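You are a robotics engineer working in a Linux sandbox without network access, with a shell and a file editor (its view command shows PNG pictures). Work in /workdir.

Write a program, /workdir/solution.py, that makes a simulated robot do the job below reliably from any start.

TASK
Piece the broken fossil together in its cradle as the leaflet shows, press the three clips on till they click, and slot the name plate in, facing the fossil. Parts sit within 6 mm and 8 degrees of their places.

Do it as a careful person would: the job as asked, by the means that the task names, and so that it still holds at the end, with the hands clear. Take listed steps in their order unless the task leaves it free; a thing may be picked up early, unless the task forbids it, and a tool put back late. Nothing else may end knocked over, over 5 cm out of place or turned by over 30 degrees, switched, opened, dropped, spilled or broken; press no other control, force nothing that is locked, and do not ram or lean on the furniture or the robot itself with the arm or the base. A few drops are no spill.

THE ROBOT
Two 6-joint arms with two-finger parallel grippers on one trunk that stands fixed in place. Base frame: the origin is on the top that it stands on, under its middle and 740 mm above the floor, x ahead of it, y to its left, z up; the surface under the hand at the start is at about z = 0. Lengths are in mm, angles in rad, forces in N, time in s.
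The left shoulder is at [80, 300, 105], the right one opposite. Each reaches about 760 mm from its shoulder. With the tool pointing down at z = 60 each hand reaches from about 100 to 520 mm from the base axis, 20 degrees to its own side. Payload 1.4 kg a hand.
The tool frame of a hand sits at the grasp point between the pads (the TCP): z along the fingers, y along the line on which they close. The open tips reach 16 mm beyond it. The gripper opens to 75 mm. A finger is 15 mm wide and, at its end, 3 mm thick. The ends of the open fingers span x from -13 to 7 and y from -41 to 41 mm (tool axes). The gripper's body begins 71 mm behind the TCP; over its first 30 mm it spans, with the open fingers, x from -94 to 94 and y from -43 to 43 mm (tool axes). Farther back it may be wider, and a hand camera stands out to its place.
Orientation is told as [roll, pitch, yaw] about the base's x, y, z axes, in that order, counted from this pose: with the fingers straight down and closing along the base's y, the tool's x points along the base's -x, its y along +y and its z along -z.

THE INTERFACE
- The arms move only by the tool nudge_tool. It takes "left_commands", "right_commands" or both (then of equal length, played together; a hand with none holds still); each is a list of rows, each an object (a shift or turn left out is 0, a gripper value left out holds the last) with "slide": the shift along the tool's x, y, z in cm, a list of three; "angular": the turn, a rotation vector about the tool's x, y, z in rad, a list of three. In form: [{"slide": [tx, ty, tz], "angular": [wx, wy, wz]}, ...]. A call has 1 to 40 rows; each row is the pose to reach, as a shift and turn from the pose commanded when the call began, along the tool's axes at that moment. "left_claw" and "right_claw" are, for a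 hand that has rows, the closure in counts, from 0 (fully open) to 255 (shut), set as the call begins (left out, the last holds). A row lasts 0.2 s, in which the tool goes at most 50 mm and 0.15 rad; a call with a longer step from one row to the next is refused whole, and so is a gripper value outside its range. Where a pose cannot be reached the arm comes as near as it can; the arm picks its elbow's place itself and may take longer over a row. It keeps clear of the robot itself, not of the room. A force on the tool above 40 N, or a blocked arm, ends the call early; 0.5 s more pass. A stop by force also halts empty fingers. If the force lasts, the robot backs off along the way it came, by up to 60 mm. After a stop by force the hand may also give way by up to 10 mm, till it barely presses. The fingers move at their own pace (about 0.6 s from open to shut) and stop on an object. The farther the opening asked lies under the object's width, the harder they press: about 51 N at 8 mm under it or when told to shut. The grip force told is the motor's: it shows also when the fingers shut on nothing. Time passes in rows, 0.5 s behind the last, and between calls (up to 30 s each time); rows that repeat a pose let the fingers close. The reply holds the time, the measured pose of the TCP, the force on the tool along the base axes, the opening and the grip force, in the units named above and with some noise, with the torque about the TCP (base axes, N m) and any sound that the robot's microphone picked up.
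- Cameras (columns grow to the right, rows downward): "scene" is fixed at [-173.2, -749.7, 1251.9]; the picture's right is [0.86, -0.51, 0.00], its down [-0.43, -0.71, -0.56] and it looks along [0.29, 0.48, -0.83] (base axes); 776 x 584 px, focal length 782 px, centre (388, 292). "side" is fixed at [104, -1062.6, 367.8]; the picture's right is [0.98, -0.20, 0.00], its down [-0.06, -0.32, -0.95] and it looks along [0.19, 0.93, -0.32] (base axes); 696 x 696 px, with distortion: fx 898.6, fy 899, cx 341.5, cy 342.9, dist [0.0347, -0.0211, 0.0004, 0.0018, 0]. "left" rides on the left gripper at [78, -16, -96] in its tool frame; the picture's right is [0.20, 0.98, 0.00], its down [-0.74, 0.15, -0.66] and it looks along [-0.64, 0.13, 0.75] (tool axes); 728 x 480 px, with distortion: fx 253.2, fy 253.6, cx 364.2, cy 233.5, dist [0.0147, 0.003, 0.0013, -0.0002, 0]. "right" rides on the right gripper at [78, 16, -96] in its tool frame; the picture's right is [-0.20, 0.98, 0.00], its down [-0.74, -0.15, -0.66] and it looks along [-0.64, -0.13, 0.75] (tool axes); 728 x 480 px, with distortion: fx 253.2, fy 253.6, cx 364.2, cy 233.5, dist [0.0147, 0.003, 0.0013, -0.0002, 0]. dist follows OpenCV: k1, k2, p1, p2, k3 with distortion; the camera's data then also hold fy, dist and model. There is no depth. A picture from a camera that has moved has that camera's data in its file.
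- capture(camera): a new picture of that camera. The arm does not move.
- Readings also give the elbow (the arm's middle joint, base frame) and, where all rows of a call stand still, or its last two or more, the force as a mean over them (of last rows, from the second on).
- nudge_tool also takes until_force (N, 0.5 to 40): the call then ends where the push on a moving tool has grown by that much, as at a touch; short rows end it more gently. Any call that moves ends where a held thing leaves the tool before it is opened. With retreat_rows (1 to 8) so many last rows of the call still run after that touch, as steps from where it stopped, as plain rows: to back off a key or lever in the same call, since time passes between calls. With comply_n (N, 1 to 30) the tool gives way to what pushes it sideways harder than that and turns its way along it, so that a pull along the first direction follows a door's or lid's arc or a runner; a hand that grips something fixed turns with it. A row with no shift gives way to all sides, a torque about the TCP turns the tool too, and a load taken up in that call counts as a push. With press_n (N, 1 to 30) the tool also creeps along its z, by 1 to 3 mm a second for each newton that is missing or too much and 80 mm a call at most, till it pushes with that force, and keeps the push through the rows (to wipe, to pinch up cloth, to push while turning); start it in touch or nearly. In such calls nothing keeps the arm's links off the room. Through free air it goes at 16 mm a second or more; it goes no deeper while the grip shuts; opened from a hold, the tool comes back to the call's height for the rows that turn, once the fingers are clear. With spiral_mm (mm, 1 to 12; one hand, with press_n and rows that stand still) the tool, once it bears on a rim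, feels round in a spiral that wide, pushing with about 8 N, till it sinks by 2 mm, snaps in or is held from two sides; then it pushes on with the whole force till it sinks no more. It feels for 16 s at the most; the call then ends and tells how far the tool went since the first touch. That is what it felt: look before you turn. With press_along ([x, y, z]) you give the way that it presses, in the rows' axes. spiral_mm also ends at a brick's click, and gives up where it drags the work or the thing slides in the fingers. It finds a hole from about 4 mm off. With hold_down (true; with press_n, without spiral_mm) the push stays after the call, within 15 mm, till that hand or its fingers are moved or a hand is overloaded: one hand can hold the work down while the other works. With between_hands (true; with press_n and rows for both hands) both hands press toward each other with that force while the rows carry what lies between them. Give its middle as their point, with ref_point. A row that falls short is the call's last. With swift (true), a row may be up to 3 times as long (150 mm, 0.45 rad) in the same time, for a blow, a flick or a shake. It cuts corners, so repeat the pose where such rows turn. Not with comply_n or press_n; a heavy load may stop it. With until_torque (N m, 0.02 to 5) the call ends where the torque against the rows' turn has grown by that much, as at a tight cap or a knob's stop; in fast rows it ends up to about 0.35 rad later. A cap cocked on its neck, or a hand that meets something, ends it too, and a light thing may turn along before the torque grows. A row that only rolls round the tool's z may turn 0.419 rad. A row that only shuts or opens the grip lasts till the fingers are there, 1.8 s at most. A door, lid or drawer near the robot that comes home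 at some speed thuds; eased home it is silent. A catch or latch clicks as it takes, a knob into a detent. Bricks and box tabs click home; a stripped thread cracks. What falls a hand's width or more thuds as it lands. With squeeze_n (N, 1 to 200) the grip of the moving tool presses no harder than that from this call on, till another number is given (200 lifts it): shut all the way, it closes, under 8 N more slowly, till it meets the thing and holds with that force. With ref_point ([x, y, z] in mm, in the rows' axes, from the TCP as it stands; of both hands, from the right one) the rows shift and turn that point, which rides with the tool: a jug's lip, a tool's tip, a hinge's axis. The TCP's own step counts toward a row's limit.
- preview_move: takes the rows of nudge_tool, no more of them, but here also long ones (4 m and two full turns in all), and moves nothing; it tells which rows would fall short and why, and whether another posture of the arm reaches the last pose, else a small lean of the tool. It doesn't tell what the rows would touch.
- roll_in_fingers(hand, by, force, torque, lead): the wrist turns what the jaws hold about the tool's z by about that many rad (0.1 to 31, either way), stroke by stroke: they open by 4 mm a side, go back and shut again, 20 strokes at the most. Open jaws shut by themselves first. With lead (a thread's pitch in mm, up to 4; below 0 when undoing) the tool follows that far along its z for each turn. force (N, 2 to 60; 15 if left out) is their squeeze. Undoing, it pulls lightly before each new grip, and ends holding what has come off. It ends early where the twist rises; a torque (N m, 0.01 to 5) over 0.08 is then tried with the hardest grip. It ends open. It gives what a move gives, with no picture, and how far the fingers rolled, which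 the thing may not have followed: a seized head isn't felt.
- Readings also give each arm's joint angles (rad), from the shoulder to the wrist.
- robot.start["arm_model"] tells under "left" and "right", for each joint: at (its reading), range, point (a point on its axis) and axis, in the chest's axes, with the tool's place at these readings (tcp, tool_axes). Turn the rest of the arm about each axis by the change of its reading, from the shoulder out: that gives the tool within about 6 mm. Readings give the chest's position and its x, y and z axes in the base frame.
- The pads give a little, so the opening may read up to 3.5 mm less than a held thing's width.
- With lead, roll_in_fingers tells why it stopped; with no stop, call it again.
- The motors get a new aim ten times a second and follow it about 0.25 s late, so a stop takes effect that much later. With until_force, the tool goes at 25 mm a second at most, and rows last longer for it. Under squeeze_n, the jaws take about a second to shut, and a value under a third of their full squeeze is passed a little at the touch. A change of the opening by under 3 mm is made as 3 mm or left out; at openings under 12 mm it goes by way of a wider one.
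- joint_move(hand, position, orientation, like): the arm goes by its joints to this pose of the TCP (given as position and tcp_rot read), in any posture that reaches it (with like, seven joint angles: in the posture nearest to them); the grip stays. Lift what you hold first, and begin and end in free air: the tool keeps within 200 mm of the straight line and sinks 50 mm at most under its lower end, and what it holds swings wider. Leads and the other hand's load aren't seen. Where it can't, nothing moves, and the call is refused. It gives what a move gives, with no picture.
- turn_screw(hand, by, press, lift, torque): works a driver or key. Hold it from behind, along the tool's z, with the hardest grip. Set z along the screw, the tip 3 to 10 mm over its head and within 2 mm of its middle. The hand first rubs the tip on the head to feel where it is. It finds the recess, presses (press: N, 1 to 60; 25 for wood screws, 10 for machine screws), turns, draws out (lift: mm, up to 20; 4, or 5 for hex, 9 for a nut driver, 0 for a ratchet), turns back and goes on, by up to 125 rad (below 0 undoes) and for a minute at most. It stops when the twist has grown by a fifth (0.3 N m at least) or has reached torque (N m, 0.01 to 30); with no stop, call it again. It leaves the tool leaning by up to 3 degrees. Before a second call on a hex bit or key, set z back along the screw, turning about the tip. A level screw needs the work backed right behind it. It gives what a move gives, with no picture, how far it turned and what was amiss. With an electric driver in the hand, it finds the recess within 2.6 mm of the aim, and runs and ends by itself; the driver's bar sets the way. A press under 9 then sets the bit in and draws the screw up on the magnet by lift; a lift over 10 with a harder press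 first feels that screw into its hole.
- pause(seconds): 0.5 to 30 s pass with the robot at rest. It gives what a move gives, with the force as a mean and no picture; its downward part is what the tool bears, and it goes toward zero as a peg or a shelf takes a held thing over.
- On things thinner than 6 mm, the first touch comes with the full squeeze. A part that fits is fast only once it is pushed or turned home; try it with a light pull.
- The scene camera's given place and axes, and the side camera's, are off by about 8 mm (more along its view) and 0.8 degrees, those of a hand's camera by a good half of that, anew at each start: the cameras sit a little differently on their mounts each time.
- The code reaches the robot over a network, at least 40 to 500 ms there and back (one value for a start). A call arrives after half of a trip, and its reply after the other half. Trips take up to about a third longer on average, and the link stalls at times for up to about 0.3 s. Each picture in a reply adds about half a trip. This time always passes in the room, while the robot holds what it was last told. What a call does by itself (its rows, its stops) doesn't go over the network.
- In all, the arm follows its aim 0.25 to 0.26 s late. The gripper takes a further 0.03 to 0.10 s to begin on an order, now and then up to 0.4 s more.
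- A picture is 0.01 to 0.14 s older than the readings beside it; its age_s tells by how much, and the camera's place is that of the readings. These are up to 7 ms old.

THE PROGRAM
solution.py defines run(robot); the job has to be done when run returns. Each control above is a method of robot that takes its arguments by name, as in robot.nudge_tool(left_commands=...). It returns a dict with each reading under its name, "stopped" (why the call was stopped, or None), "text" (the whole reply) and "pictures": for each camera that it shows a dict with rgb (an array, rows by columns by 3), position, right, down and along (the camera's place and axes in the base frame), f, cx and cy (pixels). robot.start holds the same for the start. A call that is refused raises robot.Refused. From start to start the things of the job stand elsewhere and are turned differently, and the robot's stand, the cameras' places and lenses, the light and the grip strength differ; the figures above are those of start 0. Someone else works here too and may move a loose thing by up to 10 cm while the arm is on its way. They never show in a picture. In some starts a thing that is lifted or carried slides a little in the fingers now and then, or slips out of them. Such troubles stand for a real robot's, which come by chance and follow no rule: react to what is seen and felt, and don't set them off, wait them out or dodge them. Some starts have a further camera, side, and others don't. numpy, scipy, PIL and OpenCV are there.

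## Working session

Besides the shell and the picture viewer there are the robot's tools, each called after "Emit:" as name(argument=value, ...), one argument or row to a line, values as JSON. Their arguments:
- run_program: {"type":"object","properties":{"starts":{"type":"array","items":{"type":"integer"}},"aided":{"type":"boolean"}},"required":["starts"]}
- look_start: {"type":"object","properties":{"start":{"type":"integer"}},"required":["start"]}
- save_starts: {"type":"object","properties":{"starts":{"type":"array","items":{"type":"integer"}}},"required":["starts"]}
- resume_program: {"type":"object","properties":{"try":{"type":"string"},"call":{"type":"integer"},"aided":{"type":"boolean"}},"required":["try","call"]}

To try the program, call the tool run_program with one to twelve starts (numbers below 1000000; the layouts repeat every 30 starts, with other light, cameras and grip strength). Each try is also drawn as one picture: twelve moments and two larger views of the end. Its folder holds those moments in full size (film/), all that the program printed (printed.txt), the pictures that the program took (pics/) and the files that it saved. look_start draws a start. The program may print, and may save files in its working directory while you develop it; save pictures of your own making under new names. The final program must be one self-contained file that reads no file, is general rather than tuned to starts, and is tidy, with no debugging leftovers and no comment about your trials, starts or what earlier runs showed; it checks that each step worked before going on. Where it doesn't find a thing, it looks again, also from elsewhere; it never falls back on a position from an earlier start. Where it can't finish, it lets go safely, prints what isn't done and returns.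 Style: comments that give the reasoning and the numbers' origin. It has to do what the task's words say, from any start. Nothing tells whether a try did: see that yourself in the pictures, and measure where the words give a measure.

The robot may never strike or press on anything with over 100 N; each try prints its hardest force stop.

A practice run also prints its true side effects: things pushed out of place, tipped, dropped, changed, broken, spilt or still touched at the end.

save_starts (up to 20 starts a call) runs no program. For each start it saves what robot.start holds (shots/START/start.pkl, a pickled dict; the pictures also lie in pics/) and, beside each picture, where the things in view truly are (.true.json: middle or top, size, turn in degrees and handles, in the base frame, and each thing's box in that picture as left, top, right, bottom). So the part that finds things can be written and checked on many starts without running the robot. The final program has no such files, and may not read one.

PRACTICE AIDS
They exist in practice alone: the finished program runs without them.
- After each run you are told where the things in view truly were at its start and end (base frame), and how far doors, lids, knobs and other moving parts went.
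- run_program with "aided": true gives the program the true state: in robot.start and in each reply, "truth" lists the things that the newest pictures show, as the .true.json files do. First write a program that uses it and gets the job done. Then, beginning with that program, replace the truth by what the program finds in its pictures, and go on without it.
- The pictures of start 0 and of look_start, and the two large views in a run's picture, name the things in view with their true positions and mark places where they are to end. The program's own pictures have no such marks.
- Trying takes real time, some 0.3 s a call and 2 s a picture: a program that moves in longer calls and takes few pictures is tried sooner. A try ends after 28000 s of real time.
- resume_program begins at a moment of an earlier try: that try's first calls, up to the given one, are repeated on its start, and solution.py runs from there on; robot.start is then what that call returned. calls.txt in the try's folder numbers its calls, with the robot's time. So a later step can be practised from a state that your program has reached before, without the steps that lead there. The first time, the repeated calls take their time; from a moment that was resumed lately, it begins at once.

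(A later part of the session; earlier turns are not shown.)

```bash
cd /workdir && cat src/a_geometry.py src/b_shapes.py
```

```text
"""Mounts the broken fossil in its cradle: nine pieces, three clips and the name plate.

The trough, the studs and the slot leave about 1 mm of play, while the arms' readings are off by
several degrees. So the hand cameras do the measuring: models of the things are fitted to the edges
in their pictures, and one Kalman filter keeps the things' poses together with each arm's errors.
A small planner chooses arm and grip. Where one grip cannot bring a part home, the part is set down
and taken anew, or passed to the other hand.

Lengths are in mm and angles in rad. Poses are 4x4 matrices; a small change of a pose is a 6-vector
(turn, shift) in that pose's own axes.
"""
import functools
import itertools
import math

import cv2
import numpy as np
from scipy.optimize import linear_sum_assignment

# ------------------------------------------------------------------------------------- geometry

DOWN = np.diag([-1.0, 1.0, -1.0])  # the tool's axes at roll = pitch = yaw = 0
UP = np.array([0.0, 0.0, 1.0])


def rx(a):
    c, s = math.cos(a), math.sin(a)
    return np.array([[1, 0, 0], [0, c, -s], [0, s, c]])


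def ry(a):
    c, s = math.cos(a), math.sin(a)
    return np.array([[c, 0, s], [0, 1, 0], [-s, 0, c]])


def rz(a):
    c, s = math.cos(a), math.sin(a)
    return np.array([[c, -s, 0], [s, c, 0], [0, 0, 1]])


def pose(R=None, t=(0, 0, 0)):
    T = np.eye(4)
    if R is not None:
        T[:3, :3] = R
    T[:3, 3] = t
    return T


def shift(x, y, z):
    return pose(None, (x, y, z))


def inv(T):
    return pose(T[:3, :3].T, -T[:3, :3].T @ T[:3, 3])


def apply(T, points):
    return np.asarray(points, float) @ T[:3, :3].T + T[:3, 3]


def turn(v):
    return cv2.Rodrigues(np.array(v, float))[0]


def turn_vector(R):
    return cv2.Rodrigues(np.ascontiguousarray(R))[0].ravel()


def delta(x):
    return pose(turn(x[:3]), x[3:6])


def change(A, B):
    """The 6-vector x for which A @ delta(x) = B."""
    D = inv(A) @ B
    return np.concatenate([turn_vector(D[:3, :3]), D[:3, 3]])


def adjoint(T):
    """Carries a small change from the axes of T into those of its parent."""
    x, y, z = T[:3, 3]
    A = np.zeros((6, 6))
    A[:3, :3] = A[3:, 3:] = T[:3, :3]
    A[3:, :3] = np.array([[0, -z, y], [z, 0, -x], [-y, x, 0]]) @ T[:3, :3]
    return A


def unit(v):
    return v / (np.linalg.norm(v, axis=-1, keepdims=True) + 1e-12)


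def spread(turns, shifts):
    """A pose's covariance from its standard deviations (one number or three of each kind)."""
    return np.diag(np.concatenate([np.ones(3) * turns, np.ones(3) * shifts]) ** 2)


# ----------------------------------------------------------------------------------- kinematics

# Link sizes and joint ranges are those of robot.start["arm_model"], with the joints counted so that
# all are 0 with the upper arm upright, the forearm level and the fingers down.
SIDES = {"left": 1, "right": -1}
UPPER_ARM, FOREARM, WRIST = 264.0, np.array([245.0, 0.0, 60.0]), 74.0
WRIST_TO_TCP = np.array([44.0, 0.0, 166.3])
LOWEST = np.array([-2.58, -1.535, -1.535, -3.106, -1.535, -2.059])
HIGHEST = np.array([2.58, 2.059, 1.483, -0.035, 1.535, 2.059])


def arm_foot(side):
    return np.array([60.0, 300.0 * side, 105.0])


def linkage(side, a):
    """The tool's pose, and a point on each joint's axis and that axis, at the joint angles a."""
    foot, R = arm_foot(side), rz(a[0])
    across = R[:, 1]
    shoulder = foot + 20 * R[:, 0]
    elbow = shoulder + UPPER_ARM * (R @ ry(a[1]))[:, 2]
    wrist = elbow + R @ ry(a[1] + a[2]) @ FOREARM
    R = R @ ry(a[1] + a[2] + a[3])
    knuckle = wrist - WRIST * R[:, 2]
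    S = R @ rx(a[4]) @ rz(a[5]) @ DOWN
    return (pose(S, knuckle + S @ WRIST_TO_TCP), np.array([foot, shoulder, elbow, wrist, knuckle, knuckle]),
            np.array([UP, across, across, across, R[:, 0], -S[:, 2]]))


def joint_angles(side, T):
    """The joint angles for a tool pose, elbow up, whatever their ranges; None if it lies too far."""
    w = T[:3, 3] - T[:3, :3] @ WRIST_TO_TCP - arm_foot(side)
    base = math.atan2(w[1], w[0])
    M = rz(-base) @ T[:3, :3] @ DOWN
    pitch = math.atan2(M[0, 2], M[2, 2])
    x, z = math.hypot(w[0], w[1]) - 20 + WRIST * math.sin(pitch), w[2] + WRIST * math.cos(pitch)
    d = math.hypot(x, z)
    c = (UPPER_ARM ** 2 + d * d - FOREARM @ FOREARM) / (2 * UPPER_ARM * d)
    if abs(c) > 0.98:
        return None
    shoulder = math.atan2(x, z) - math.acos(c)
    fore = (math.atan2(UPPER_ARM * math.cos(shoulder) - z, x - UPPER_ARM * math.sin(shoulder))
            + math.atan2(FOREARM[2], FOREARM[0]))
    return np.array([base, shoulder, fore - shoulder, pitch - fore, math.asin(max(-1, min(1, -M[1, 2]))),
                     math.atan2(M[1, 0], M[1, 1])])


# Rough masses (kg) of upper arm, forearm, wrist, knuckle and hand, and which of them each joint bears.
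BORNE = np.array([1.4, 1.0, 0.45, 0.35, 0.8]) * np.triu(np.ones((6, 5)), -1)


def weight_torques(T, points, axes):
    """The torque (N m) that the arm's own weight puts on each joint."""
    centres = np.vstack([(points[1:4] + points[2:5]) / 2, points[4], apply(T, [-35, 0, -105])])
    lever = BORNE @ centres - BORNE.sum(1)[:, None] * points
    return 9.81e-3 * (lever[:, 0] * axes[:, 1] - lever[:, 1] * axes[:, 0])


# --------------------------------------------------------------------------------------- shapes

# Colours as the hand cameras see them in plain light; only their ratios are used.
TABLE, LINEN, RIM, WOOD = (140, 138, 128), (190, 168, 125), (175, 125, 80), (165, 110, 65)
FELT, BRASS, STEEL = (125, 45, 48), (200, 150, 45), (48, 44, 42)
STONE, GREY, WHITE = (40, 37, 34), (78, 76, 80), (195, 190, 182)


def solid(bottom, top, colour, shade=0.55, smooth=False, faces=None):
    """A convex solid between two polygons. Faces 0 and 1 are these, and the sides follow. Upright
    faces are darker by `shade`; the sides of a smooth solid show as edges only in its outline."""
    n = len(bottom)
    corners = np.array(list(bottom) + list(top), float)
    rings = [list(range(n)), list(range(n, 2 * n))] + [[i, (i + 1) % n, n + (i + 1) % n, n + i] for i in range(n)]
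    middles = np.array([corners[r].mean(0) for r in rings])
    normals = unit(np.array([np.cross(corners[r] - m, np.roll(corners[r], -1, 0) - m).sum(0)
                             for r, m in zip(rings, middles)]))
    normals *= np.sign((normals * (middles - corners.mean(0))).sum(1))[:, None]
    colours = np.outer(shade + (1 - shade) * np.clip(normals[:, 2], 0, 1), colour)
    for face, own in (faces or {}).items():
        colours[face] = own
    edges = []  # two corners, two faces, smooth or not
    for i in range(n):
        j = (i + 1) % n
        edges += [(i, j, 0, 2 + i, 0), (n + i, n + j, 1, 2 + i, 0), (i, n + i, 2 + i, 2 + (i - 1) % n, smooth)]
    return corners, normals, (normals * middles).sum(1), colours, np.array(edges, int)


def slab(outline, z0, z1, colour, **looks):
    return solid([(x, y, z0) for x, y in outline], [(x, y, z1) for x, y in outline], colour, **looks)


def box(x0, x1, y0, y1, z0, z1, colour, **looks):
    return slab([(x0, y0), (x1, y0), (x1, y1), (x0, y1)], z0, z1, colour, **looks)


def rod(x, y, radius, z0, z1, colour, sides=12, **looks):
    a = np.arange(sides) * 2 * np.pi / sides
    return slab(np.c_[x + radius * np.cos(a), y + radius * np.sin(a)], z0, z1, colour, smooth=True, **looks)


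def frame(x, y, inner, outer, z0, z1, colour):
    """Four walls round (x, y), from the inner half sizes to the outer ones."""
    walls = []
    for s in (1, -1):
        walls.append(box(x - inner[0], x + inner[0], y + s * inner[1], y + s * outer[1], z0, z1, colour))
        walls.append(box(x + s * inner[0], x + s * outer[0], y - outer[1], y + outer[1], z0, z1, colour))
    return walls


class Shape:
    """A union of convex solids, with points every `step` mm along its edges."""

    def __init__(self, solids, step):
        self.hulls = [s[0] for s in solids]
        self.corners, self.normals, self.levels, self.colours = (np.concatenate([s[k] for s in solids])
                                                                 for k in range(4))
        counts = [len(s[1]) for s in solids]
        self.first = np.cumsum([0] + counts[:-1])
        self.owner = np.repeat(np.arange(len(solids)), counts)
        firsts = np.cumsum([0] + [len(h) for h in self.hulls])
        edges = np.concatenate([s[4] + [c, c, f, f, 0] for s, c, f in zip(solids, firsts, self.first)])
        start = self.corners[edges[:, 0]]
        along = self.corners[edges[:, 1]] - start
        parts = np.maximum(1, (np.linalg.norm(along, axis=1) / step).astype(int))
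        e = np.repeat(np.arange(len(edges)), parts)
        self.points = start[e] + along[e] * np.concatenate([(np.arange(n) + 0.5) / n for n in parts])[:, None]
        self.steps = (along / parts[:, None])[e]
        self.faces, self.smooth = edges[e, 2:4], edges[e, 4] > 0
        self.skin = np.vstack([self.corners, self.points[::max(1, round(3 / step))]])
        self.low, self.high = self.corners.min(0), self.corners.max(0)
        self.centre, self.radius = (self.low + self.high) / 2, np.linalg.norm(self.high - self.low) / 2

    def cast(self, eye, rays):
        """Where rays from the eye first meet the shape (in ray lengths, inf if not), and on which face."""
        depth, face = np.full(len(rays), np.inf), np.zeros(len(rays), int)
        with np.errstate(divide="ignore", invalid="ignore"):
            a, b = (self.low - eye) / rays, (self.high - eye) / rays
            near = np.minimum(a, b).max(1) <= np.maximum(a, b).min(1)
            if near.any():
                slope = (rays[near] @ self.normals.T).astype(np.float32)
                t = (self.levels - self.normals @ eye).astype(np.float32) / slope
                enter = np.where(slope < 0, t, np.float32(0))
                first = np.maximum.reduceat(enter, self.first, 1)
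                last = np.minimum.reduceat(np.where(slope >= 0, t, np.float32(1e6)), self.first, 1)
                first = np.where((first < last) & (first > 0), first, np.inf)
                depth[near] = first.min(1)
                face[near] = np.where(self.owner == first.argmin(1)[:, None], enter, -1).argmax(1)
        return depth, face

    def distance(self, points, limit):
        """How near the points come to the shape (below 0 if inside), told up to `limit`."""
        points = points[((points > self.low - limit) & (points < self.high + limit)).all(1)]
        if not len(points):
            return limit
        return min(limit, np.maximum.reduceat(points @ self.normals.T - self.levels, self.first, 1).min())


def clearance(a, Ta, b, Tb, limit):
    """The gap between two placed shapes, told up to `limit`."""
    D = inv(Tb) @ Ta
    if np.linalg.norm(apply(D, a.centre) - b.centre) > a.radius + b.radius + limit:
        return limit
    return min(b.distance(apply(D, a.skin), limit), a.distance(apply(inv(D), b.skin), limit))


# All sizes below were measured on the things themselves with the hand cameras.
# The cradle's frame: origin on the table under its middle, x toward the wide end, y toward the slot.
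DECK, TROUGH_Y, TROUGH_END, TROUGH_DEPTH = 26.0, -8.0, 140.5, 5.0
STUDS_X, STUD_Y, STUD_HEIGHT = (93.0, 0.0, -93.0), 38.0, 6.0
SLOT_Y, SLOT_DEPTH = 55.0, 9.0
BOARD_HALF, BOARD_FLOOR = (109.8, 129.8), 9.0
STAND_AT = (50.0, 95.0, BOARD_FLOOR)  # the plate's stand on its board
TAPER = 13 / 280


def half_width(x):
    """The fossil's half width at x along the trough."""
    return 17.76 + TAPER * x


# The pieces, from the narrow end: where each one's middle belongs, its length along the centre line,
# and the slopes dx/dy of the ten cuts.
PIECE_X = (-123.7, -93.5, -62.6, -32.0, -1.3, 30.6, 62.3, 93.5, 123.8)
PIECE_LENGTH = (32.1, 27.4, 33.6, 26.6, 34.0, 28.9, 33.7, 27.9, 31.9)
CUTS = (0.0, 0.411, -0.300, 0.120, 0.420, -0.200, 0.246, -0.319, 0.095, 0.0)
# Across the top, in half widths: the black bevel begins, the white border begins, the centre lines.
BEVEL, BORDER, CENTRE_LINES = 0.851, 0.758, (0.134, 0.048)
# Where the white arcs cross the centre line.
SEPTA = (-139.7, -131, -121.7, -112.5, -102.7, -93, -82.7, -71.7, -60.7, -50, -38.7, -26, -13, -0.7, 13.5, 27.7,
         42, 56.7, 72, 88.7, 105.2, 122, 139.7)


def piece_shape(k):
    """Origin under the middle, x toward the wide end. The sides are upright for the first 14 mm."""
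    half = [(1, 0), (1, 14)] + [(f, 20.85 - 2.02 * f * f) for f in (BEVEL, BORDER, *CENTRE_LINES)]
    ends = []
    for x, slope in ((-PIECE_LENGTH[k] / 2, CUTS[k]), (PIECE_LENGTH[k] / 2, CUTS[k + 1])):
        section = [(f * half_width(PIECE_X[k] + x) / (1 - f * TAPER * slope), z)
                   for f, z in half + [(-f, z) for f, z in half[::-1]]]
        ends.append([(x + y * slope, y, z) for y, z in section])
    return Shape([solid(*ends, STONE, shade=1, faces=dict(zip(range(4, 11), itertools.cycle((WHITE, GREY)))))], 1.5)


def cradle_shape():
    def level(x, y, z):
        return [(-x, -y, z), (x, -y, z), (x, y, z), (-x, y, z)]

    end, y, top = TROUGH_END, TROUGH_Y, DECK + 4.9
    narrow, wide, rim = 12.34, 24.92, 4.6  # the trough's inner half widths, and its rim's width
    felt = [(0.6 - end, y - narrow + 1), (end - 0.6, y - wide + 1), (end - 0.6, y + wide - 1),
            (0.6 - end, y + narrow - 1)]
    solids = [box(-157, 157, -65.2, 65.2, 0, DECK - 0.8, WOOD, shade=0.8),
              solid(level(157, 65.2, DECK - 0.8), level(156.2, 64.4, DECK), WOOD, shade=0.8),
              slab(felt, DECK, DECK + 0.3, FELT),
              box(-end - 7.5, -end, y - narrow - rim, y + narrow + rim, DECK, top, WOOD),
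              box(end, end + 7.5, y - wide - rim, y + wide + rim, DECK, top, WOOD)]
    for s in (1, -1):
        solids.append(slab([(-end, y + s * narrow), (end, y + s * wide), (end, y + s * (wide + rim)),
                            (-end, y + s * (narrow + rim))], DECK, top, WOOD))
        solids += [rod(x, y + s * STUD_Y, 2.4, DECK, DECK + STUD_HEIGHT, (130, 80, 20), sides=8, shade=0.9,
                       faces={1: (220, 180, 80)}) for x in STUDS_X]
    return Shape(solids + frame(0, SLOT_Y, (35.7, 3.2), (40.5, 7.1), DECK, DECK + SLOT_DEPTH, WOOD), 3.5)


@functools.lru_cache(None)
def hand_shape(opening, side):
    """Fingers, their base plates, the rails, the motor, the camera and the wrist, in the tool's frame."""
    def section(s, z, x0, x1, y0, y1):
        return [(x, s * (opening / 2 + y), z) for x, y in ((x1, y0), (x1, y1), (x0, y1), (x0, y0))]

    solids = []
    for s in (1, -1):
        cuts = [section(s, 16, -6, 6.5, 0, 3), section(s, -12, -30, 6.5, 0.6, 7.6), section(s, -52, -62, 6.5, 3, 25)]
        solids += [solid(a, b, STEEL) for a, b in zip(cuts, cuts[1:])]
        solids.append(solid(section(s, -52, -92, 6.5, 3, 27), section(s, -68, -92, 6.5, 3, 27), STEEL))
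    y = -16 * side
    return Shape(solids + [box(-94, 6, -43, 43, -101, -68, STEEL), box(-80, -8, -36, 36, -200, -101, STEEL),
                           box(-8, 80, y - 10, y + 10, -130, -116, STEEL),
                           solid([(94, y - 21, -83), (94, y + 21, -83), (63, y + 21, -111), (63, y - 21, -111)],
                                 [(109, y - 21, -101), (109, y + 21, -101), (78, y + 21, -129), (78, y - 21, -129)],
                                 STEEL)], 7)


def finger_shape(opening):
    """The fingers as their own camera sees them."""
    solids = []
    for s in (1, -1):
        cuts = [[(x, s * (opening / 2 + y), z) for x, y in ((x1, y0), (x1, y1), (x0, y1), (x0, y0))]
                for z, x0, x1, y0, y1 in ((14.8, -5.4, 6.4, -0.1, 2.7), (-12.3, -29.7, 6.4, 0.7, 7.6),
                                          (-46.3, -55, 5.7, 2.9, 22.6))]
        solids += [solid(a, b, STEEL, shade=1) for a, b in zip(cuts, cuts[1:])]
    return Shape(solids, 1.5)


CRADLE = cradle_shape()
PIECES = [piece_shape(k) for k in range(9)]
BOARD = Shape([box(-BOARD_HALF[0], BOARD_HALF[0], -BOARD_HALF[1], BOARD_HALF[1], 0, BOARD_FLOOR, RIM, faces={1: LINEN})]
              + frame(0, 0, np.subtract(BOARD_HALF, 5), BOARD_HALF, BOARD_FLOOR, 11.9, RIM), 5)
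STAND = Shape(frame(0, 0, (35.9, 2.7), (40.4, 7), 0, 8.7, (120, 80, 50)), 2)
# The clip's origin lies between the ends of its legs, with y along the bar.
CLIP = Shape([box(-5.05, 5.05, -43, 43, 23.8, 31.8, BRASS, shade=0.7)]
             + [rod(0, y, 5.2, 0, 23.8, BRASS, shade=0.7) for y in (STUD_Y, -STUD_Y)], 1.5)
# The plate's origin lies under its middle, with x along it; the print faces -y.
PLATE = Shape([box(-34.7, 34.7, -1.9, 1.9, 0, 45.8, (55, 52, 50), faces={2: (200, 195, 180)})], 1.5)
```

```bash
cd /workdir && cat src/c_vision.py src/d_state.py
```

```text
# --------------------------------------------------------------------------------------- vision

class View:
    """A hand camera's picture, with the readings that belong to it."""

    def __init__(self, arm, picture, readings):
        self.arm, self.readings, self.rgb = arm, readings, np.asarray(picture["rgb"])
        self.image = cv2.GaussianBlur(self.rgb.astype(np.float32), (0, 0), 0.6)
        self.focal = np.array([picture["f"], picture.get("fy", picture["f"])], float)
        self.middle = np.array([picture["cx"], picture["cy"]], float)
        self.distortion = np.array(picture.get("dist", np.zeros(5)), float)
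        # The picture's lowest third shows little but the gripper's body.
        self.size = np.array([self.rgb.shape[1], 0.66 * self.rgb.shape[0]])

    def pixels(self, points):
        """Projects points given in the camera's frame. Those behind it land outside the picture."""
        p = np.clip(points[..., :2] / np.maximum(points[..., 2:], 1e-3), -2, 2)
        x, y = p[..., 0], p[..., 1]
        k1, k2, p1, p2, k3 = self.distortion
        r = x * x + y * y
        g = 1 + r * (k1 + r * (k2 + r * k3))
        bent = np.stack([x * g + 2 * p1 * x * y + p2 * (r + 2 * x * x), y * g + p1 * (r + 2 * y * y) + 2 * p2 * x * y], -1)
        return bent * self.focal + self.middle

    def inside(self, uv, margin=3):
        return ((uv > margin) & (uv < self.size - 1 - margin)).all(-1)

    def paint(self, shapes, grow):
        """The pixels that the placed shapes cover, widened by `grow` pixels."""
        mask = np.zeros(self.rgb.shape[:2], np.uint8)
        for shape, T in shapes:
            for hull in shape.hulls:
                corners = apply(T, hull)
                if corners[:, 2].min() > 15:
                    cv2.fillConvexPoly(mask, cv2.convexHull(self.pixels(corners).round().astype(np.int32)), 1)
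        return cv2.dilate(mask, np.ones((2 * grow + 1, 2 * grow + 1), np.uint8)) > 0

    def flatten(self, picture, T, xs, ys):
        """Resamples a picture on a grid in the plane z = 0 of the pose T (camera's frame); 0 where unseen."""
        x, y = np.meshgrid(xs, ys)
        uv = self.pixels(apply(T, np.dstack([x, y, 0 * x]))).astype(np.float32)
        uv[~self.inside(uv, 0)] = -9
        return cv2.remap(picture, uv[..., 0], uv[..., 1], cv2.INTER_LINEAR)


class Outline:
    """Those edge points of a placed shape that should show in a view, with the change of colour
    to be expected across each. `others` may hide them or lie behind them."""

    def __init__(self, view, shape, T, others):
        self.view = view
        eye = inv(T)[:3, 3]
        front = (shape.normals @ eye > shape.levels)[shape.faces]
        rim = front[:, 0] != front[:, 1]
        points = apply(T, shape.points)
        uv = view.pixels(points)
        i = np.flatnonzero(np.where(shape.smooth, rim, front.any(1)) & (points[:, 2] > 25) & (points[:, 2] < 480)
                           & view.inside(uv))
        points, uv, steps = points[i], uv[i], shape.steps[i] @ T[:3, :3].T
        along = view.pixels(points + 0.05 * steps) - uv
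        aside = unit(np.cross(points, steps)) * points[:, 2:] * (0.6 / view.focal[0])
        normal = unit(along)[:, ::-1] * [-1, 1]
        normal *= np.sign(((view.pixels(points + aside) - uv) * normal).sum(1))[:, None]
        # Two rays, 0.6 pixels to either side of each point, tell what the edge parts.
        rays = np.vstack([points + aside, points - aside])
        depth, face = shape.cast(eye, rays @ T[:3, :3])
        colour = np.where(np.isfinite(depth)[:, None], shape.colours[face], TABLE)
        faces = np.tile(shape.faces[i], (2, 1))
        own = np.isfinite(depth) & ((face[:, None] == faces).any(1)
                                    | np.tile(rim[i], 2) & (shape.owner[face] == shape.owner[faces[:, 0]]))
        for other, To in others:
            nearer, face = other.cast(inv(To)[:3, 3], rays @ To[:3, :3])
            hit = nearer < depth
            depth[hit], colour[hit], own[hit] = nearer[hit], other.colours[face[hit]], False
        a, b = colour.reshape(2, -1, 3)
        contrast = (a - b) / (a + b)
        strong = np.linalg.norm(contrast, axis=1)
        keep = own.reshape(2, -1).any(0) & (own | (depth > 0.985)).reshape(2, -1).all(0) & (strong > 0.12)
        self.uv, self.normal, self.contrast = uv[keep], normal[keep], contrast[keep]
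        # A point counts by the pixels that it stands for, and less where its edge is faint.
        self.weight = (np.minimum(20 * np.linalg.norm(along, axis=1), 5) * np.clip(strong / 0.4, 0.5, 1))[keep]
        self.length = self.weight.sum()
        # How far each point moves along its normal as the pose changes.
        slope = np.stack([((view.pixels(points[keep] + 0.01 * T[:3, k]) - self.uv) * self.normal).sum(1) * 100
                          for k in range(3)], 1)
        self.slope = np.hstack([np.cross(shape.points[i][keep], slope), slope])

    def edges(self, reach, most):
        """The `most` best matching edges within `reach` pixels of each point: offsets, and strengths of 0 to 1."""
        s = np.arange(-reach - 1.5, reach + 1.51, 0.5)
        profile = 0
        for aside in (-1.2, 0, 1.2):
            at = (self.uv + aside * self.normal[:, ::-1] * [-1, 1])[:, None] + s[:, None] * self.normal[:, None]
            at = at.astype(np.float32)
            profile = profile + cv2.remap(self.view.image, at[..., 0], at[..., 1], cv2.INTER_LINEAR,
                                          borderMode=cv2.BORDER_REPLICATE) / 3
        level = cv2.blur(profile, (11, 1), borderType=cv2.BORDER_REPLICATE)
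        step = (profile[:, 3:] - profile[:, :-3]) / (level[:, 2:-1] + 10)
        # Hue counts three times as much as brightness, which shadows change too.
        mix = self.contrast + 8 * (self.contrast - self.contrast.mean(1, keepdims=True))
        match = np.einsum("nsc,nc->ns", step, mix) / (mix * self.contrast).sum(1)[:, None]
        a, b, c = match[:, :-2], match[:, 1:-1], match[:, 2:]
        peak = np.where((b >= a) & (b > c), b, 0)
        best = np.argsort(-peak, 1)[:, :most]
        a, b, c, peak = (np.take_along_axis(v, best, 1) for v in (a, b, c, peak))
        offset = s[best + 1] + 0.75 + np.clip(0.25 * (a - c) / np.minimum(a - 2 * b + c, -1e-9), -0.5, 0.5)
        return offset, np.clip((peak - 0.08) / 0.35, 0, 1)


class Fit:
    """Fits a shape to a view's edges, from the expected pose T (camera's frame) with covariance S.

    Many starts drawn from S slide to their nearest edges at once, in ever tighter passes, so that a
    wrong edge nearby does not trap the fit. Gives the pose T, the information H about it, the length of
    outline in view (pixels) and the quality: the share of that length which lies on a matching edge."""

    def __init__(self, view, shape, T, S, others):
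        self.T, self.H, self.length, self.quality = T, np.zeros((6, 6)), 0.0, 0.0
        prior, scatter = np.linalg.inv(S), np.linalg.cholesky(S)
        draws = np.random.default_rng(0).standard_normal((96, 6))
        draws[0] = 0
        for final in itertools.chain([False] * 3, [True]):
            outline = Outline(view, shape, self.T, others)
            self.length = outline.length
            if outline.length < 50:
                return
            doubt = 3 * np.percentile(np.linalg.norm(outline.slope @ scatter, axis=1), 80)
            final = final or doubt < 2.5
            reach = 2.5 if final else min(max(doubt, 4), 32)
            offset, strength = outline.edges(reach, 2 if final else 3 if reach < 12 else 5)
            some = slice(None, None, 1 if final else 1 + len(offset) // 200)
            J, offset, strength, weight = outline.slope[some], offset[some], strength[some], outline.weight[some]
            # Neighbouring pixels share their errors: 8 count as one reading, and there are 80 at the most.
            weight = weight * min(outline.length / 8, 80) / weight.sum()
            products = (J[:, :, None] * J[:, None, :]).reshape(-1, 36)
            so_far = change(T, self.T)
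            x = draws[:1 if final else 24 if reach < 12 else 96] @ scatter.T
            for width in np.geomspace(reach / 2.5, max(0.8, reach / 10), 7):
                near = strength * np.exp(-0.5 * ((offset - (x @ J.T)[..., None]) / width) ** 2)
                held = near.max(2) * weight
                goal = offset[np.arange(len(J)), near.argmax(2)]
                H = (held @ products).reshape(-1, 6, 6) / (0.6 * width) ** 2
                x = np.linalg.solve(H + prior, ((held * goal) @ J / (0.6 * width) ** 2 - prior @ so_far)[..., None])[..., 0]
            best = np.argmax(3 * held.sum(1) - 0.5 * ((x + so_far) @ prior * (x + so_far)).sum(1))
            self.T = self.T @ delta(x[best])
            if final:
                self.H, self.quality = H[best], held[best].sum() / weight.sum()
                return
            scatter = scatter * min(0.25, 8 / doubt)


# ---------------------------------------------------------------------------- what is known

class Filter:
    """One Kalman filter over the errors of both arms and the poses of all things."""

    def __init__(self):
        self.P, self.members = np.zeros((0, 0)), []

    def add(self, member, deviations):
        n = len(self.P)
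        self.P = np.pad(self.P, (0, len(deviations)))
        self.P[n:, n:] = np.diag(np.square(deviations))
        self.members.append(member)
        return slice(n, len(self.P))

    def reset(self, slot, S):
        self.P[slot, :] = self.P[:, slot] = 0
        self.P[slot, slot] = S

    def correct(self, x):
        for member in self.members:
            member.correct(x[member.slot])


class Arm:
    """An arm's readings, and the errors that part them from the truth: six each for the joints' zeros,
    their sag (rad per N m), the foot's pose, a rest that changes with the posture, and the camera's mount."""

    # The means are the sag that this kind of arm shows under its own weight; the deviations
    # add up to the few millimetres and 2 to 6 degrees that the arms are specified with.
    MEAN = np.r_[0, 0, 0.024, 0, 0, 0, 0, 0.001, -0.002, 0.011, 0.016, 0.017, 0, -0.018, np.zeros(16)]
    DEVIATION = np.r_[0.045, 0.015, 0.018, 0.055, 0.045, 0.045, 1e-4, 0.002, 0.003, 0.006, 0.01, 0.02,
                      0.007, 0.007, 0.02, 3, 3, 3, [0.003] * 3, [0.8] * 3, [0.005] * 3, 2.6, 2.6, 5]

    def __init__(self, name, start, kalman):
        self.name, self.side, self.kalman = name, SIDES[name], kalman
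        self.errors, self.slot = self.MEAN.copy(), kalman.add(self, self.DEVIATION)
        self.joints = self.held = None
        self.take(start)
        self.command = self.read
        picture = start["pictures"][name]
        u, _, v = np.linalg.svd(np.c_[picture["right"], picture["down"], picture["along"]])
        self.mount = inv(self.read) @ pose(u @ v, picture["position"])

    def take(self, readings):
        roll, pitch, yaw = readings[self.name + "_tcp_rot"]
        self.read = pose(rz(yaw) @ ry(pitch) @ rx(roll) @ DOWN, readings[self.name + "_position"])
        q, s = readings[self.name + "_joint angles"], self.side
        joints = np.array([-s * q[0], q[1], q[3] - np.pi / 2, q[4] - np.pi / 2, s * (q[5] - np.pi / 2), s * q[6]])
        if self.joints is not None:
            # What is known of the posture's own error fades over about a radian of joint travel.
            kept = math.exp(-np.sum((joints - self.joints) ** 2) / 0.5 - np.linalg.norm(joints - self.joints) / 3)
            rest, P = slice(self.slot.start + 18, self.slot.start + 24), self.kalman.P
            self.errors[18:24] *= kept
            P[rest, :] *= kept
            P[:, rest] *= kept
            P[rest, rest] += (1 - kept ** 2) * np.diag(self.DEVIATION[18:24] ** 2)
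        self.joints, self.opening = joints, readings[self.name + "_width"]
        self.force = np.array(readings[self.name + "_contact_force"], float)
        nominal = linkage(s, joints)
        self.torques = weight_torques(*nominal)
        self.rounding = inv(nominal[0]) @ self.read  # the pose is told more finely than the angles

    def correct(self, x):
        self.errors += x

    def placed(self):
        """The tool's true pose, and how it changes with the filter's state."""
        e = self.errors
        T, points, axes = linkage(self.side, self.joints + e[:6] + e[6:12] * self.torques)
        by_joint = np.hstack([axes @ T[:3, :3], np.cross(axes, T[:3, 3] - points) @ T[:3, :3]]).T
        T = delta(e[12:18]) @ T @ self.rounding @ delta(e[18:24])
        J = np.zeros((6, len(self.kalman.P)))
        J[:, self.slot] = np.hstack([by_joint, by_joint * self.torques, adjoint(inv(T)), np.eye(6), np.zeros((6, 6))])
        return T, J

    def where(self):
        return self.placed()[0]

    def on_tool(self):
        """The camera's pose in the tool's frame."""
        return self.mount @ delta(self.errors[24:])

    def camera(self):
        T, J = self.placed()
        J = adjoint(inv(self.on_tool())) @ J
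        J[:, self.slot.stop - 6:self.slot.stop] += np.eye(6)
        return T @ self.on_tool(), J

    def solve(self, T, margin=None):
        """The joint readings at which the tool truly has the pose T. None if there are none, or if they do
        not lie `margin` within the joints' ranges."""
        e = self.errors
        a = joint_angles(self.side, inv(delta(e[12:18])) @ T @ inv(delta(e[18:24])))
        if a is None:
            return None
        a -= e[:6]
        if margin is not None and (np.minimum(a - LOWEST, HIGHEST - a) < margin - 0.05).any():
            return None
        a -= e[6:12] * weight_torques(*linkage(self.side, a))
        return None if margin is not None and (np.minimum(a - LOWEST, HIGHEST - a) < margin).any() else a

    def tool_at(self, a):
        """The tool's true pose at the joint readings a."""
        e = self.errors
        true = a + e[:6] + e[6:12] * weight_torques(*linkage(self.side, a))
        return delta(e[12:18]) @ linkage(self.side, true)[0] @ delta(e[18:24])


class Thing:
    """Its pose T is None while it is not found, and counts from its parent: an arm that holds it,
    a thing that it sits in, or None for the table."""

    def __init__(self, kalman, name, kind, shape):
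        self.kalman, self.name, self.kind, self.shape = kalman, name, kind, shape
        self.slot = kalman.add(self, np.ones(6))
        self.T = self.parent = None
        self.done = False

    def put(self, T, S, parent=None):
        self.T, self.parent = T, parent
        self.kalman.reset(self.slot, S)

    def lose(self):
        self.put(None, np.eye(6))
        self.done = False

    def loosen(self, turns, shifts):
        self.kalman.P[self.slot, self.slot] += spread(turns, shifts)

    def correct(self, x):
        if self.T is not None and x.any():
            self.T = self.T @ delta(x)

    def placed(self):
        if self.parent is None:
            T, J = self.T, np.zeros((6, len(self.kalman.P)))
        else:
            T, J = self.parent.placed()
            T, J = T @ self.T, adjoint(inv(self.T)) @ J
        J[:, self.slot] += np.eye(6)
        return T, J

    def where(self):
        return self.T if self.parent is None else self.parent.where() @ self.T

    def middle(self):
        return apply(self.where(), self.shape.centre)

    def hand_to(self, parent):
        """Lets it ride with another parent from now on, keeping what is known of its pose."""
        T, J = self.placed()
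        if parent is not None:
            base, by_parent = parent.placed()
            T = inv(base) @ T
            J = J - adjoint(inv(T)) @ by_parent
        P = self.kalman.P
        P[self.slot, :] = J @ P
        P[:, self.slot] = P @ J.T
        self.T, self.parent = T, parent
```

```bash
cd /workdir && cat src/e_scene.py; cat dev/load.py dev/rec.py dev/build.py t30.py
```

```text
def ramp(v, low, high):
    return np.clip((v - low) / (high - low), 0, 1)


def top_patterns():
    """The pieces' tops as seen from above, every 10 degrees: masks, and patterns of length 1 and mean 0."""
    x, y = np.meshgrid(*[np.arange(-62, 63) / 3 * PATTERN_STEP] * 2)
    masks, patterns = [], []
    for k, yaw in itertools.product(range(9), PATTERN_YAWS):
        u, v = x * math.cos(yaw) + y * math.sin(yaw), y * math.cos(yaw) - x * math.sin(yaw)
        w = half_width(u + PIECE_X[k])
        f = abs(v / w)
        bowed = u + PIECE_X[k] - 0.5 * w * f * f
        arc = np.array(SEPTA)[np.searchsorted(np.add(SEPTA[1:], SEPTA[:-1]) / 2, bowed)]
        white = (abs(bowed - arc) < 0.06 * w) | (f > BORDER) | (f > CENTRE_LINES[1]) & (f < CENTRE_LINES[0])
        on = (f < 1) & (u - v * CUTS[k] > -PIECE_LENGTH[k] / 2) & (u - v * CUTS[k + 1] < PIECE_LENGTH[k] / 2)
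        pattern = cv2.GaussianBlur(np.where(f > BEVEL, 0.45, np.where(white, 1, 0.62)), (0, 0), 2.2)[2::3, 2::3]
        on = on[2::3, 2::3]
        masks.append(on.ravel())
        patterns.append(unit((on * (pattern - pattern[on].mean())).ravel()))
    return np.array(masks, np.float32).T, np.array(patterns, np.float32).T


PATTERN_STEP, PATTERN_YAWS = 1.3, np.radians(np.arange(0, 360, 10))
PATTERN_MASKS, PATTERNS = top_patterns()
SEEN = 0.5  # the least quality of a fit that shows a thing; on a bare background it stays far lower
TABLE_X, TABLE_Y = (70, 560), (-680, 680)  # where the hands can reach things


class Scene:
    """The things of the job, and how pictures find and follow them."""

    def __init__(self, start):
        kalman = self.kalman = Filter()
        self.arms = {name: Arm(name, start, kalman) for name in SIDES}
        self.fingers = Thing(kalman, "fingers", "fingers", None)
        self.cradle = Thing(kalman, "cradle", "cradle", CRADLE)
        self.boards = [Thing(kalman, "board", "board", BOARD) for _ in range(2)]
        self.stand = Thing(kalman, "stand", "stand", STAND)
        self.pieces = [Thing(kalman, f"piece {k + 1} from the narrow end", "piece", PIECES[k]) for k in range(9)]
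        self.clips = [Thing(kalman, f"clip {k + 1}", "clip", CLIP) for k in range(3)]
        self.plate = Thing(kalman, "name plate", "plate", PLATE)
        self.parts = self.pieces + self.clips + [self.plate]
        self.tints = {name: [] for name in SIDES}

    def found(self):
        return [t for t in [self.cradle, *self.boards, self.stand, *self.parts] if t.T is not None]

    def recall(self, readings):
        for arm in self.arms.values():
            arm.take(readings)

    def floor(self, points):
        """The height of the table, a board or the cradle under each of the points."""
        points = np.atleast_2d(points)
        height = np.zeros(len(points))
        for thing, top in [(self.cradle, DECK)] + [(board, BOARD_FLOOR) for board in self.boards]:
            if thing.T is not None:
                over = abs(apply(inv(thing.T), np.c_[points[:, :2], height])[:, :2]) < thing.shape.high[:2]
                height[over.all(1)] = top
        return height

    # Following things whose poses are roughly known

    def in_camera(self, view, thing):
        """A thing's expected pose in the camera's frame, its covariance, and its change with the state."""
        (C, by_camera), (T, by_thing) = view.arm.camera(), thing.placed()
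        T = inv(C) @ T
        J = by_thing - adjoint(inv(T)) @ by_camera
        return T, J @ self.kalman.P @ J.T + spread(0.001, 0.12), J

    def hands(self, view):
        C = inv(view.arm.camera()[0])
        return [(hand_shape(round(arm.opening), arm.side), C @ arm.where()) for arm in self.arms.values()]

    def around(self, view, but):
        """Everything but one thing, placed in the camera's frame."""
        C = inv(view.arm.camera()[0])
        placed = [(t.shape, C @ t.where()) for t in self.found() if t is not but]
        return placed if but is self.fingers else placed + self.hands(view)

    def fit(self, view, thing):
        T, S, _ = self.in_camera(view, thing)
        return Fit(view, thing.shape, T, S, self.around(view, thing))

    def accept(self, view, thing, fit):
        """The Kalman update. The fit has already weighed the picture against the expectation."""
        for _ in range(3):
            T, S, J = self.in_camera(view, thing)
            gain = np.linalg.solve(S, J @ self.kalman.P).T
            x = change(T, fit.T)
            self.kalman.correct(gain @ x)
            if np.linalg.norm(x[:3]) < 0.02 and np.linalg.norm(x[3:]) < 4:
                break
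        P = self.kalman.P - gain @ (S - np.linalg.inv(np.linalg.inv(S) + fit.H)) @ gain.T
        self.kalman.P = (P + P.T) / 2

    def follow(self, view, thing):
        """Measures a thing in a view. True if it is there, False if it should show but does not, else None."""
        fit = self.fit(view, thing)
        span = thing.shape.radius * view.focal[0] / np.linalg.norm(apply(fit.T, thing.shape.centre))
        if fit.length < max(80, 3 * span):
            return None
        if fit.quality < SEEN:
            return False
        self.accept(view, thing, fit)
        return True

    def see_fingers(self, view):
        """The fingers' outline tells how the camera sits on its mount."""
        self.fingers.shape = finger_shape(view.arm.opening)
        self.fingers.put(np.eye(4), spread(0.003, 0.2), view.arm)
        self.follow(view, self.fingers)
        self.fingers.lose()

    # Finding things

    def bare(self, view, known):
        """The pixels that show neither the hands nor the known things."""
        C = inv(view.arm.camera()[0])
        return ~(view.paint(self.hands(view), 8) | view.paint([(t.shape, C @ t.where()) for t in known], 3))

    def hues(self, view):
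        """Pictures of log(red / green) and log(green / blue), less the table's own, which takes out the cast."""
        logs = np.log(view.image + 4)
        return -np.diff(logs) - np.median(self.tints[view.arm.name], 0).astype(np.float32)

    def note_tint(self, view):
        """Nothing large in view is less yellow than the table."""
        hues = -np.diff(np.log(view.image[:200:4, ::4] + 4))[self.bare(view, [])[:200:4, ::4]]
        self.tints[view.arm.name].append(np.median(hues[hues.sum(1) <= np.percentile(hues.sum(1), 35)], 0))

    def from_above(self, view, picture, z, xs, ys):
        return view.flatten(picture.astype(np.float32), inv(view.arm.camera()[0]) @ shift(0, 0, z), xs, ys)

    def find_large(self, views, thing, z, features, template, yaws):
        """Slides a top view of the cradle or a board over the pictures, and fits the best matches."""
        step, matches = 6, []
        xs, ys = np.arange(-60, 700, step), np.arange(-760, 760, step)
        x, y = np.meshgrid(*[np.arange(-32, 33) * step] * 2)
        templates = [template(x * math.cos(a) + y * math.sin(a), y * math.cos(a) - x * math.sin(a)).astype(np.float32)
                     for a in yaws]
        for view in views:
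            self.recall(view.readings)
            eye = view.arm.camera()[0][:3, 3]
            near = ys[abs(ys - eye[1]) < 480]
            seen = self.from_above(view, features(self.hues(view)) * self.bare(view, self.found())[..., None], z, xs, near)
            seen[(xs < TABLE_X[0]) | (xs > TABLE_X[1]) | (np.hypot(xs - eye[0], near[:, None] - eye[1]) > 380)] = 0
            if (seen[..., 0] > 0.5).sum() > 50:
                scores = np.array([cv2.matchTemplate(seen, t, cv2.TM_CCORR) for t in templates])
                k, row, column = np.unravel_index(scores.argmax(), scores.shape)
                matches.append((scores.max(), view, pose(rz(yaws[k]), (xs[column + 32], near[row + 32], 0))))
        matches.sort(key=lambda m: -m[0])
        tries = []
        for _, view, T in matches[:3]:
            self.recall(view.readings)
            # The cradle's colours lie nearly the same when it is turned end for end about its trough.
            for guess in [T] + [T @ pose(rz(np.pi), (0, 2 * TROUGH_Y, 0))] * (thing is self.cradle):
                thing.put(guess, spread((0.001, 0.001, 0.06), (12, 12, 0.2)))
                tries.append((self.fit(view, thing), view, guess))
        thing.lose()
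        tries = [t for t in tries if t[0].quality > SEEN and t[0].length > 600]
        if tries:
            fit, view, guess = max(tries, key=lambda t: t[0].quality * t[0].length ** 0.15)
            self.recall(view.readings)
            thing.put(guess, spread((0.001, 0.001, 0.06), (12, 12, 0.2)))
            self.accept(view, thing, fit)
            self.calibrate(views, [thing])

    def find_cradle(self, views):
        def features(hues):
            felt = ramp(hues[..., 0], 0.5, 0.7) * ramp(hues[..., 1], 0.3, 0.15)
            return 2 * np.dstack([felt, ramp(hues.sum(2), 0.45, 0.65) * (1 - felt)]) - [0.3, 1]

        def template(x, y):
            body = (abs(x) < 157) & (abs(y) < 65)
            felt = (abs(x) < TROUGH_END) & (abs(y - TROUGH_Y) < half_width(x))
            return np.dstack([3.0 * felt - 0.5 * body, 1.5 * (body & ~felt) - 0.5 * ((abs(x) < 177) & (abs(y) < 85))])

        self.cradle.lose()
        self.find_large(views, self.cradle, DECK, features, template, np.radians(np.arange(0, 360, 7.5)))

    def find_boards(self, views):
        def features(hues):
            return 2 * (ramp(hues.sum(2), 0.12, 0.25) * ramp(hues[..., 0], 0.6, 0.5))[..., None] - 1

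        def template(x, y):
            beyond = np.maximum(abs(x) - BOARD_HALF[0], abs(y) - BOARD_HALF[1])
            return 1.5 * (beyond < 0) - 0.5 * (beyond < 25)

        for board in self.boards:
            if board.T is None:
                self.find_large(views, board, BOARD_FLOOR, lambda hues: np.repeat(features(hues), 2, 2),
                                lambda x, y: np.dstack([template(x, y)] * 2), np.radians(np.arange(0, 180, 6)))

    def calibrate(self, views, things):
        """Follows the things through the views, the nearest first, so that each fit helps the next."""
        pairs = []
        for view in views:
            self.recall(view.readings)
            pairs += [(np.linalg.norm(t.middle() - view.arm.camera()[0][:3, 3]), view, t) for t in things]
        for distance, view, thing in sorted(pairs, key=lambda p: p[0]):
            if distance < 260 + thing.shape.radius:
                self.recall(view.readings)
                self.follow(view, thing)

    def find_plate(self, views):
        """The stand sits in a corner of one board, with the print toward the board's middle."""
        tries = []
        for board, half_turn, view in itertools.product([b for b in self.boards if b.T is not None], (0, np.pi), views):
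            self.recall(view.readings)
            place = pose(rz(half_turn)) @ shift(*STAND_AT)
            self.plate.put(place, spread((0.04, 0.005, 0.02), (1, 1, 0.5)), board)
            eye = apply(inv(self.plate.where()), view.arm.camera()[0][:3, 3])
            if eye[1] < -25 and np.linalg.norm(eye) < 380:
                tries.append((self.fit(view, self.plate), board, place))
        self.plate.lose()
        tries = [t for t in tries if t[0].quality > SEEN and t[0].length > 130]
        if tries:
            _, board, place = max(tries, key=lambda t: t[0].quality * t[0].length ** 0.3)
            self.stand.put(place, spread(0.002, 0.2), board)
            self.plate.put(place, spread((0.04, 0.005, 0.02), (1, 1, 0.5)), board)
            self.calibrate(views, [self.plate])

    def colour_map(self, view, kind, known):
        """From 1 where a pixel has the colour of that kind of part to -1 where it has not; 0 where it is hidden."""
        if kind == "clip":
            hues = self.hues(view)
            match = ramp(hues[..., 1] - hues[..., 0], 0.25, 0.45)
        else:
            light = view.image.max(2)
            small = cv2.resize(light, None, fx=0.125, fy=0.125, interpolation=cv2.INTER_AREA)
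            ground = cv2.blur(cv2.morphologyEx(small, cv2.MORPH_CLOSE, np.ones((15, 15))), (5, 5))
            match = ramp(light / (1 + cv2.resize(ground, light.shape[::-1])), 0.6, 0.45) * ramp(self.hues(view)[..., 0], 0.35, 0.2)
        return (2 * match - 1) * self.bare(view, known)

    def blobs(self, view, colours, least):
        """The places where a colour map is densest."""
        eye = view.arm.camera()[0][:3, 3]
        xs = np.arange(*TABLE_X, 2.0)
        ys = np.arange(max(TABLE_Y[0], eye[1] - 330), min(TABLE_Y[1], eye[1] + 330), 2.0)
        density = cv2.GaussianBlur(np.maximum(self.from_above(view, colours, 22, xs, ys), 0), (0, 0), 5.5)
        rows, columns = np.nonzero((density == cv2.dilate(density, np.ones((19, 19)))) & (density > least))
        places = np.c_[xs[columns], ys[rows], np.full(len(rows), 22.0)]
        return [p for p in places if np.linalg.norm(p - eye) < 1.8 * (eye[2] - 22)]

    def try_pose(self, view, part, T, S):
        """Fits a part at a guessed pose, and leaves what is known of it as it was."""
        C, J = view.arm.camera()
        T = inv(C) @ T
        J = adjoint(inv(T)) @ J
        return Fit(view, part.shape, T, S + J @ self.kalman.P @ J.T, self.around(view, part))

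    def read_top(self, view, place):
        """Which piece stands upright near a place? Gives (likeness, piece, pose) for each, the likeliest first."""
        floor, eye = self.floor(place)[0], view.arm.camera()[0][:3, 3]
        middle = eye + (place - eye) * (floor + 16 - eye[2]) / (place[2] - eye[2])
        xs, ys = (middle[k] + np.arange(-32, 33) * PATTERN_STEP for k in (0, 1))
        blur = 0.7 * view.focal[0] / np.linalg.norm(place - eye)
        top = np.sqrt(self.from_above(view, cv2.GaussianBlur(view.rgb.mean(2), (0, 0), blur), floor + 20, xs, ys))
        patches = np.lib.stride_tricks.sliding_window_view(top - top.mean(), (41, 41)).reshape(625, -1)
        variance = (patches * patches) @ PATTERN_MASKS - (patches @ PATTERN_MASKS) ** 2 / PATTERN_MASKS.sum(0)
        likeness = ((patches @ PATTERNS) / np.sqrt(np.maximum(variance, 1))).reshape(25, 25, 9, -1)
        guesses = []
        for k, piece in enumerate(self.pieces):
            row, column, yaw = np.unravel_index(likeness[:, :, k].argmax(), (25, 25, len(PATTERN_YAWS)))
            guesses.append((likeness[:, :, k].max(), piece, pose(rz(PATTERN_YAWS[yaw]), (xs[column + 20], ys[row + 20], floor))))
        return sorted(guesses, key=lambda g: -g[0])

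    def match_silhouette(self, view, colours, place, part, rests):
        """Gives (score, part, pose) for the poses whose silhouettes cover a colour map best, the best first."""
        floor, eye, step = self.floor(place)[0], view.arm.camera()[0][:3, 3], 1.5
        z = floor + 12
        middle = eye + (place - eye) * (z - eye[2]) / (place[2] - eye[2])
        xs, ys = (middle[k] + np.arange(-72, 73) * step for k in (0, 1))
        seen = self.from_above(view, colours, z, xs, ys)
        guesses = []
        for rest in rests:
            best = []
            for yaw in np.radians(np.arange(0, 360, 8)):
                R = rz(yaw) @ rest
                T = pose(R, np.r_[middle[:2] - (R @ part.shape.centre)[:2], floor - (part.shape.corners @ R[2]).min()])
                silhouette = np.zeros((85, 85), np.uint8)
                for hull in part.shape.hulls:
                    rays = apply(T, hull) - eye
                    flat = (eye + rays * (z - eye[2]) / rays[:, 2:] - middle)[:, :2] / step + 42
                    cv2.fillConvexPoly(silhouette, cv2.convexHull((flat * 8).astype(np.int32)), 1, shift=3)
                template = 1.4 * silhouette - 0.4 * cv2.dilate(silhouette, np.ones((7, 7), np.uint8))
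                _, score, _, (column, row) = cv2.minMaxLoc(cv2.matchTemplate(seen, template.astype(np.float32), cv2.TM_CCORR))
                best.append((score / abs(template).sum(), part, shift((column - 30) * step, (row - 30) * step, 0) @ T))
            guesses.append(max(best, key=lambda g: g[0]))
        return sorted(guesses, key=lambda g: -g[0])

    def sightings(self, view, kind, known):
        """Parts of a kind that a view shows besides the known ones: (score, part, pose, covariance, fit, view)."""
        colours, seen = self.colour_map(view, kind, known), []
        for place in self.blobs(view, colours, 0.22):
            if kind == "piece":
                guesses = self.read_top(view, place)
                guesses = [g for g in guesses[:3] if g[0] > max(0.35, guesses[0][0] - 0.12)]
                S = spread(0.06, (2, 2, 3))
            else:
                guesses = self.match_silhouette(view, colours, place, self.clips[0], CLIP_RESTS)
                guesses = [g for g in guesses if g[0] > max(0.3, guesses[0][0] - 0.2)]
                S = spread(0.1, 3.5)
            for likeness, part, T in guesses:
                fit = self.try_pose(view, part, T, S)
                if fit.quality > SEEN and fit.length > 110:
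                    seen.append((likeness + fit.quality, part, T, S, fit, view))
        return seen


CLIP_RESTS = (np.eye(3), ry(np.pi / 2), ry(np.pi))  # on its legs, on its side, on its back
import sys,glob,pickle,time,json;sys.path[:0]=['/workdir/dev','/workdir']
import build,numpy as np,cv2
from mont import mont
np.set_printoptions(precision=2,suppress=True,linewidth=170)
open('/tmp/sol.py','w').write(build.source());sys.path.insert(0,'/tmp')
import sol
from sol import *
def load(run):
    start,log=pickle.load(open(f'{run}/rec.pkl','rb'))
    for k,p in start['pictures'].items(): p['rgb']=cv2.imread(f'{run}/pics/000_{k}.png')[:,:,::-1].copy()
    files=iter(sorted((f for f in glob.glob(f'{run}/pics/*.png') if '/000_' not in f),key=lambda f:int(f.split('/')[-1].split('_')[0])))
    for n,kw,r in log:
        for k,p in r['pictures'].items(): p['file']=next(files,None)
    return start,log
def rgb(p): return {**p,'rgb':cv2.imread(p['file'])[:,:,::-1].copy()}
def survey_views(run,arms):
    start,log=load(run);last=start;V=[]
    for n,kw,r in log:
        if n=='capture': V.append(View(arms[kw['camera']],rgb(r['pictures'][kw['camera']]),last))
        else: last=r
    return V[:18]
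def truth(run):
    s=int(run.split('start')[1])%30;th={}
    for f in sorted(glob.glob(f'/workdir/shots/{s}/pics/*.true.json')):
        for t in json.load(open(f))['things']: th[(t['name'],tuple(t['centre']))]=t
    return list(th.values())


class _Recorder:
    def __init__(s, robot):
        s._r, s.start, s.Refused, s.log = robot, robot.start, robot.Refused, []

    @staticmethod
    def _slim(r):
        return {**r, 'pictures': {k: {a: b for a, b in p.items() if a != 'rgb'} for k, p in r.get('pictures', {}).items()}}

    def __getattr__(s, name):
        def call(**kw):
            r = getattr(s._r, name)(**kw)
            s.log.append((name, kw, s._slim(r)))
            return r
        return call


_run = run


def run(robot):
    import pickle, time
    rec = _Recorder(robot)
    try:
        _run(rec)
    finally:
        pickle.dump((rec._slim(rec.start), rec.log), open('rec.pkl', 'wb'))
import glob,sys
def source(): return ''.join(open(f).read() for f in sorted(glob.glob('/workdir/src/[a-z]_*.py')))
if __name__=='__main__':
    s=source()
    for f in sys.argv[1:]: s+=open(f).read()
    compile(s,'solution.py','exec');open('/workdir/solution.py','w').write(s);print(s.count('\n'),'lines')
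from dev.load import *
def analyse(run):
    st,_=load(run);S=Scene(st);V=survey_views(run,S.arms);t0=time.time()
    for h,a in S.arms.items(): S.see_fingers(View(a,st['pictures'][h],st))
    for v in V: S.recall(v.readings);S.note_tint(v)
    S.find_cradle(V);t1=time.time();S.find_boards(V);t2=time.time();S.find_plate(V);t3=time.time()
    return S,V,(t1-t0,t2-t1,t3-t2)
if __name__=='__main__':
  for run in sorted(glob.glob('runs/010*')):
    S,V,tt=analyse(run);th=truth(run);s=run[14:]+' %.1f %.1f %.1f '%tt
    for t,nm in((S.cradle,'cradle'),(S.boards[0],'board'),(S.boards[1],'board'),(S.plate,'plate')):
        if t.T is None: s+=' MISSING '+nm;continue
        T=t.where();q=min((q for q in th if nm in q['name']),key=lambda q:np.linalg.norm(q['centre']-T[:3,3]));per=180 if nm=='board' else 360
        s+=' | %5.1f %5.1f %4.1f'%(*(T[:2,3]-q['centre'][:2]),(np.degrees(np.arctan2(T[1,0],T[0,0]))-q['yaw']+per/2)%per-per/2)
    Q=[]
    for v in V:
        S.recall(v.readings)
        for t in[S.cradle]+S.boards:
            if t.T is None: continue
            f=S.fit(v,t)
            if f.length>500: Q.append(f.quality)
    print(s,np.percentile(Q,[0,10,50,90]))
```

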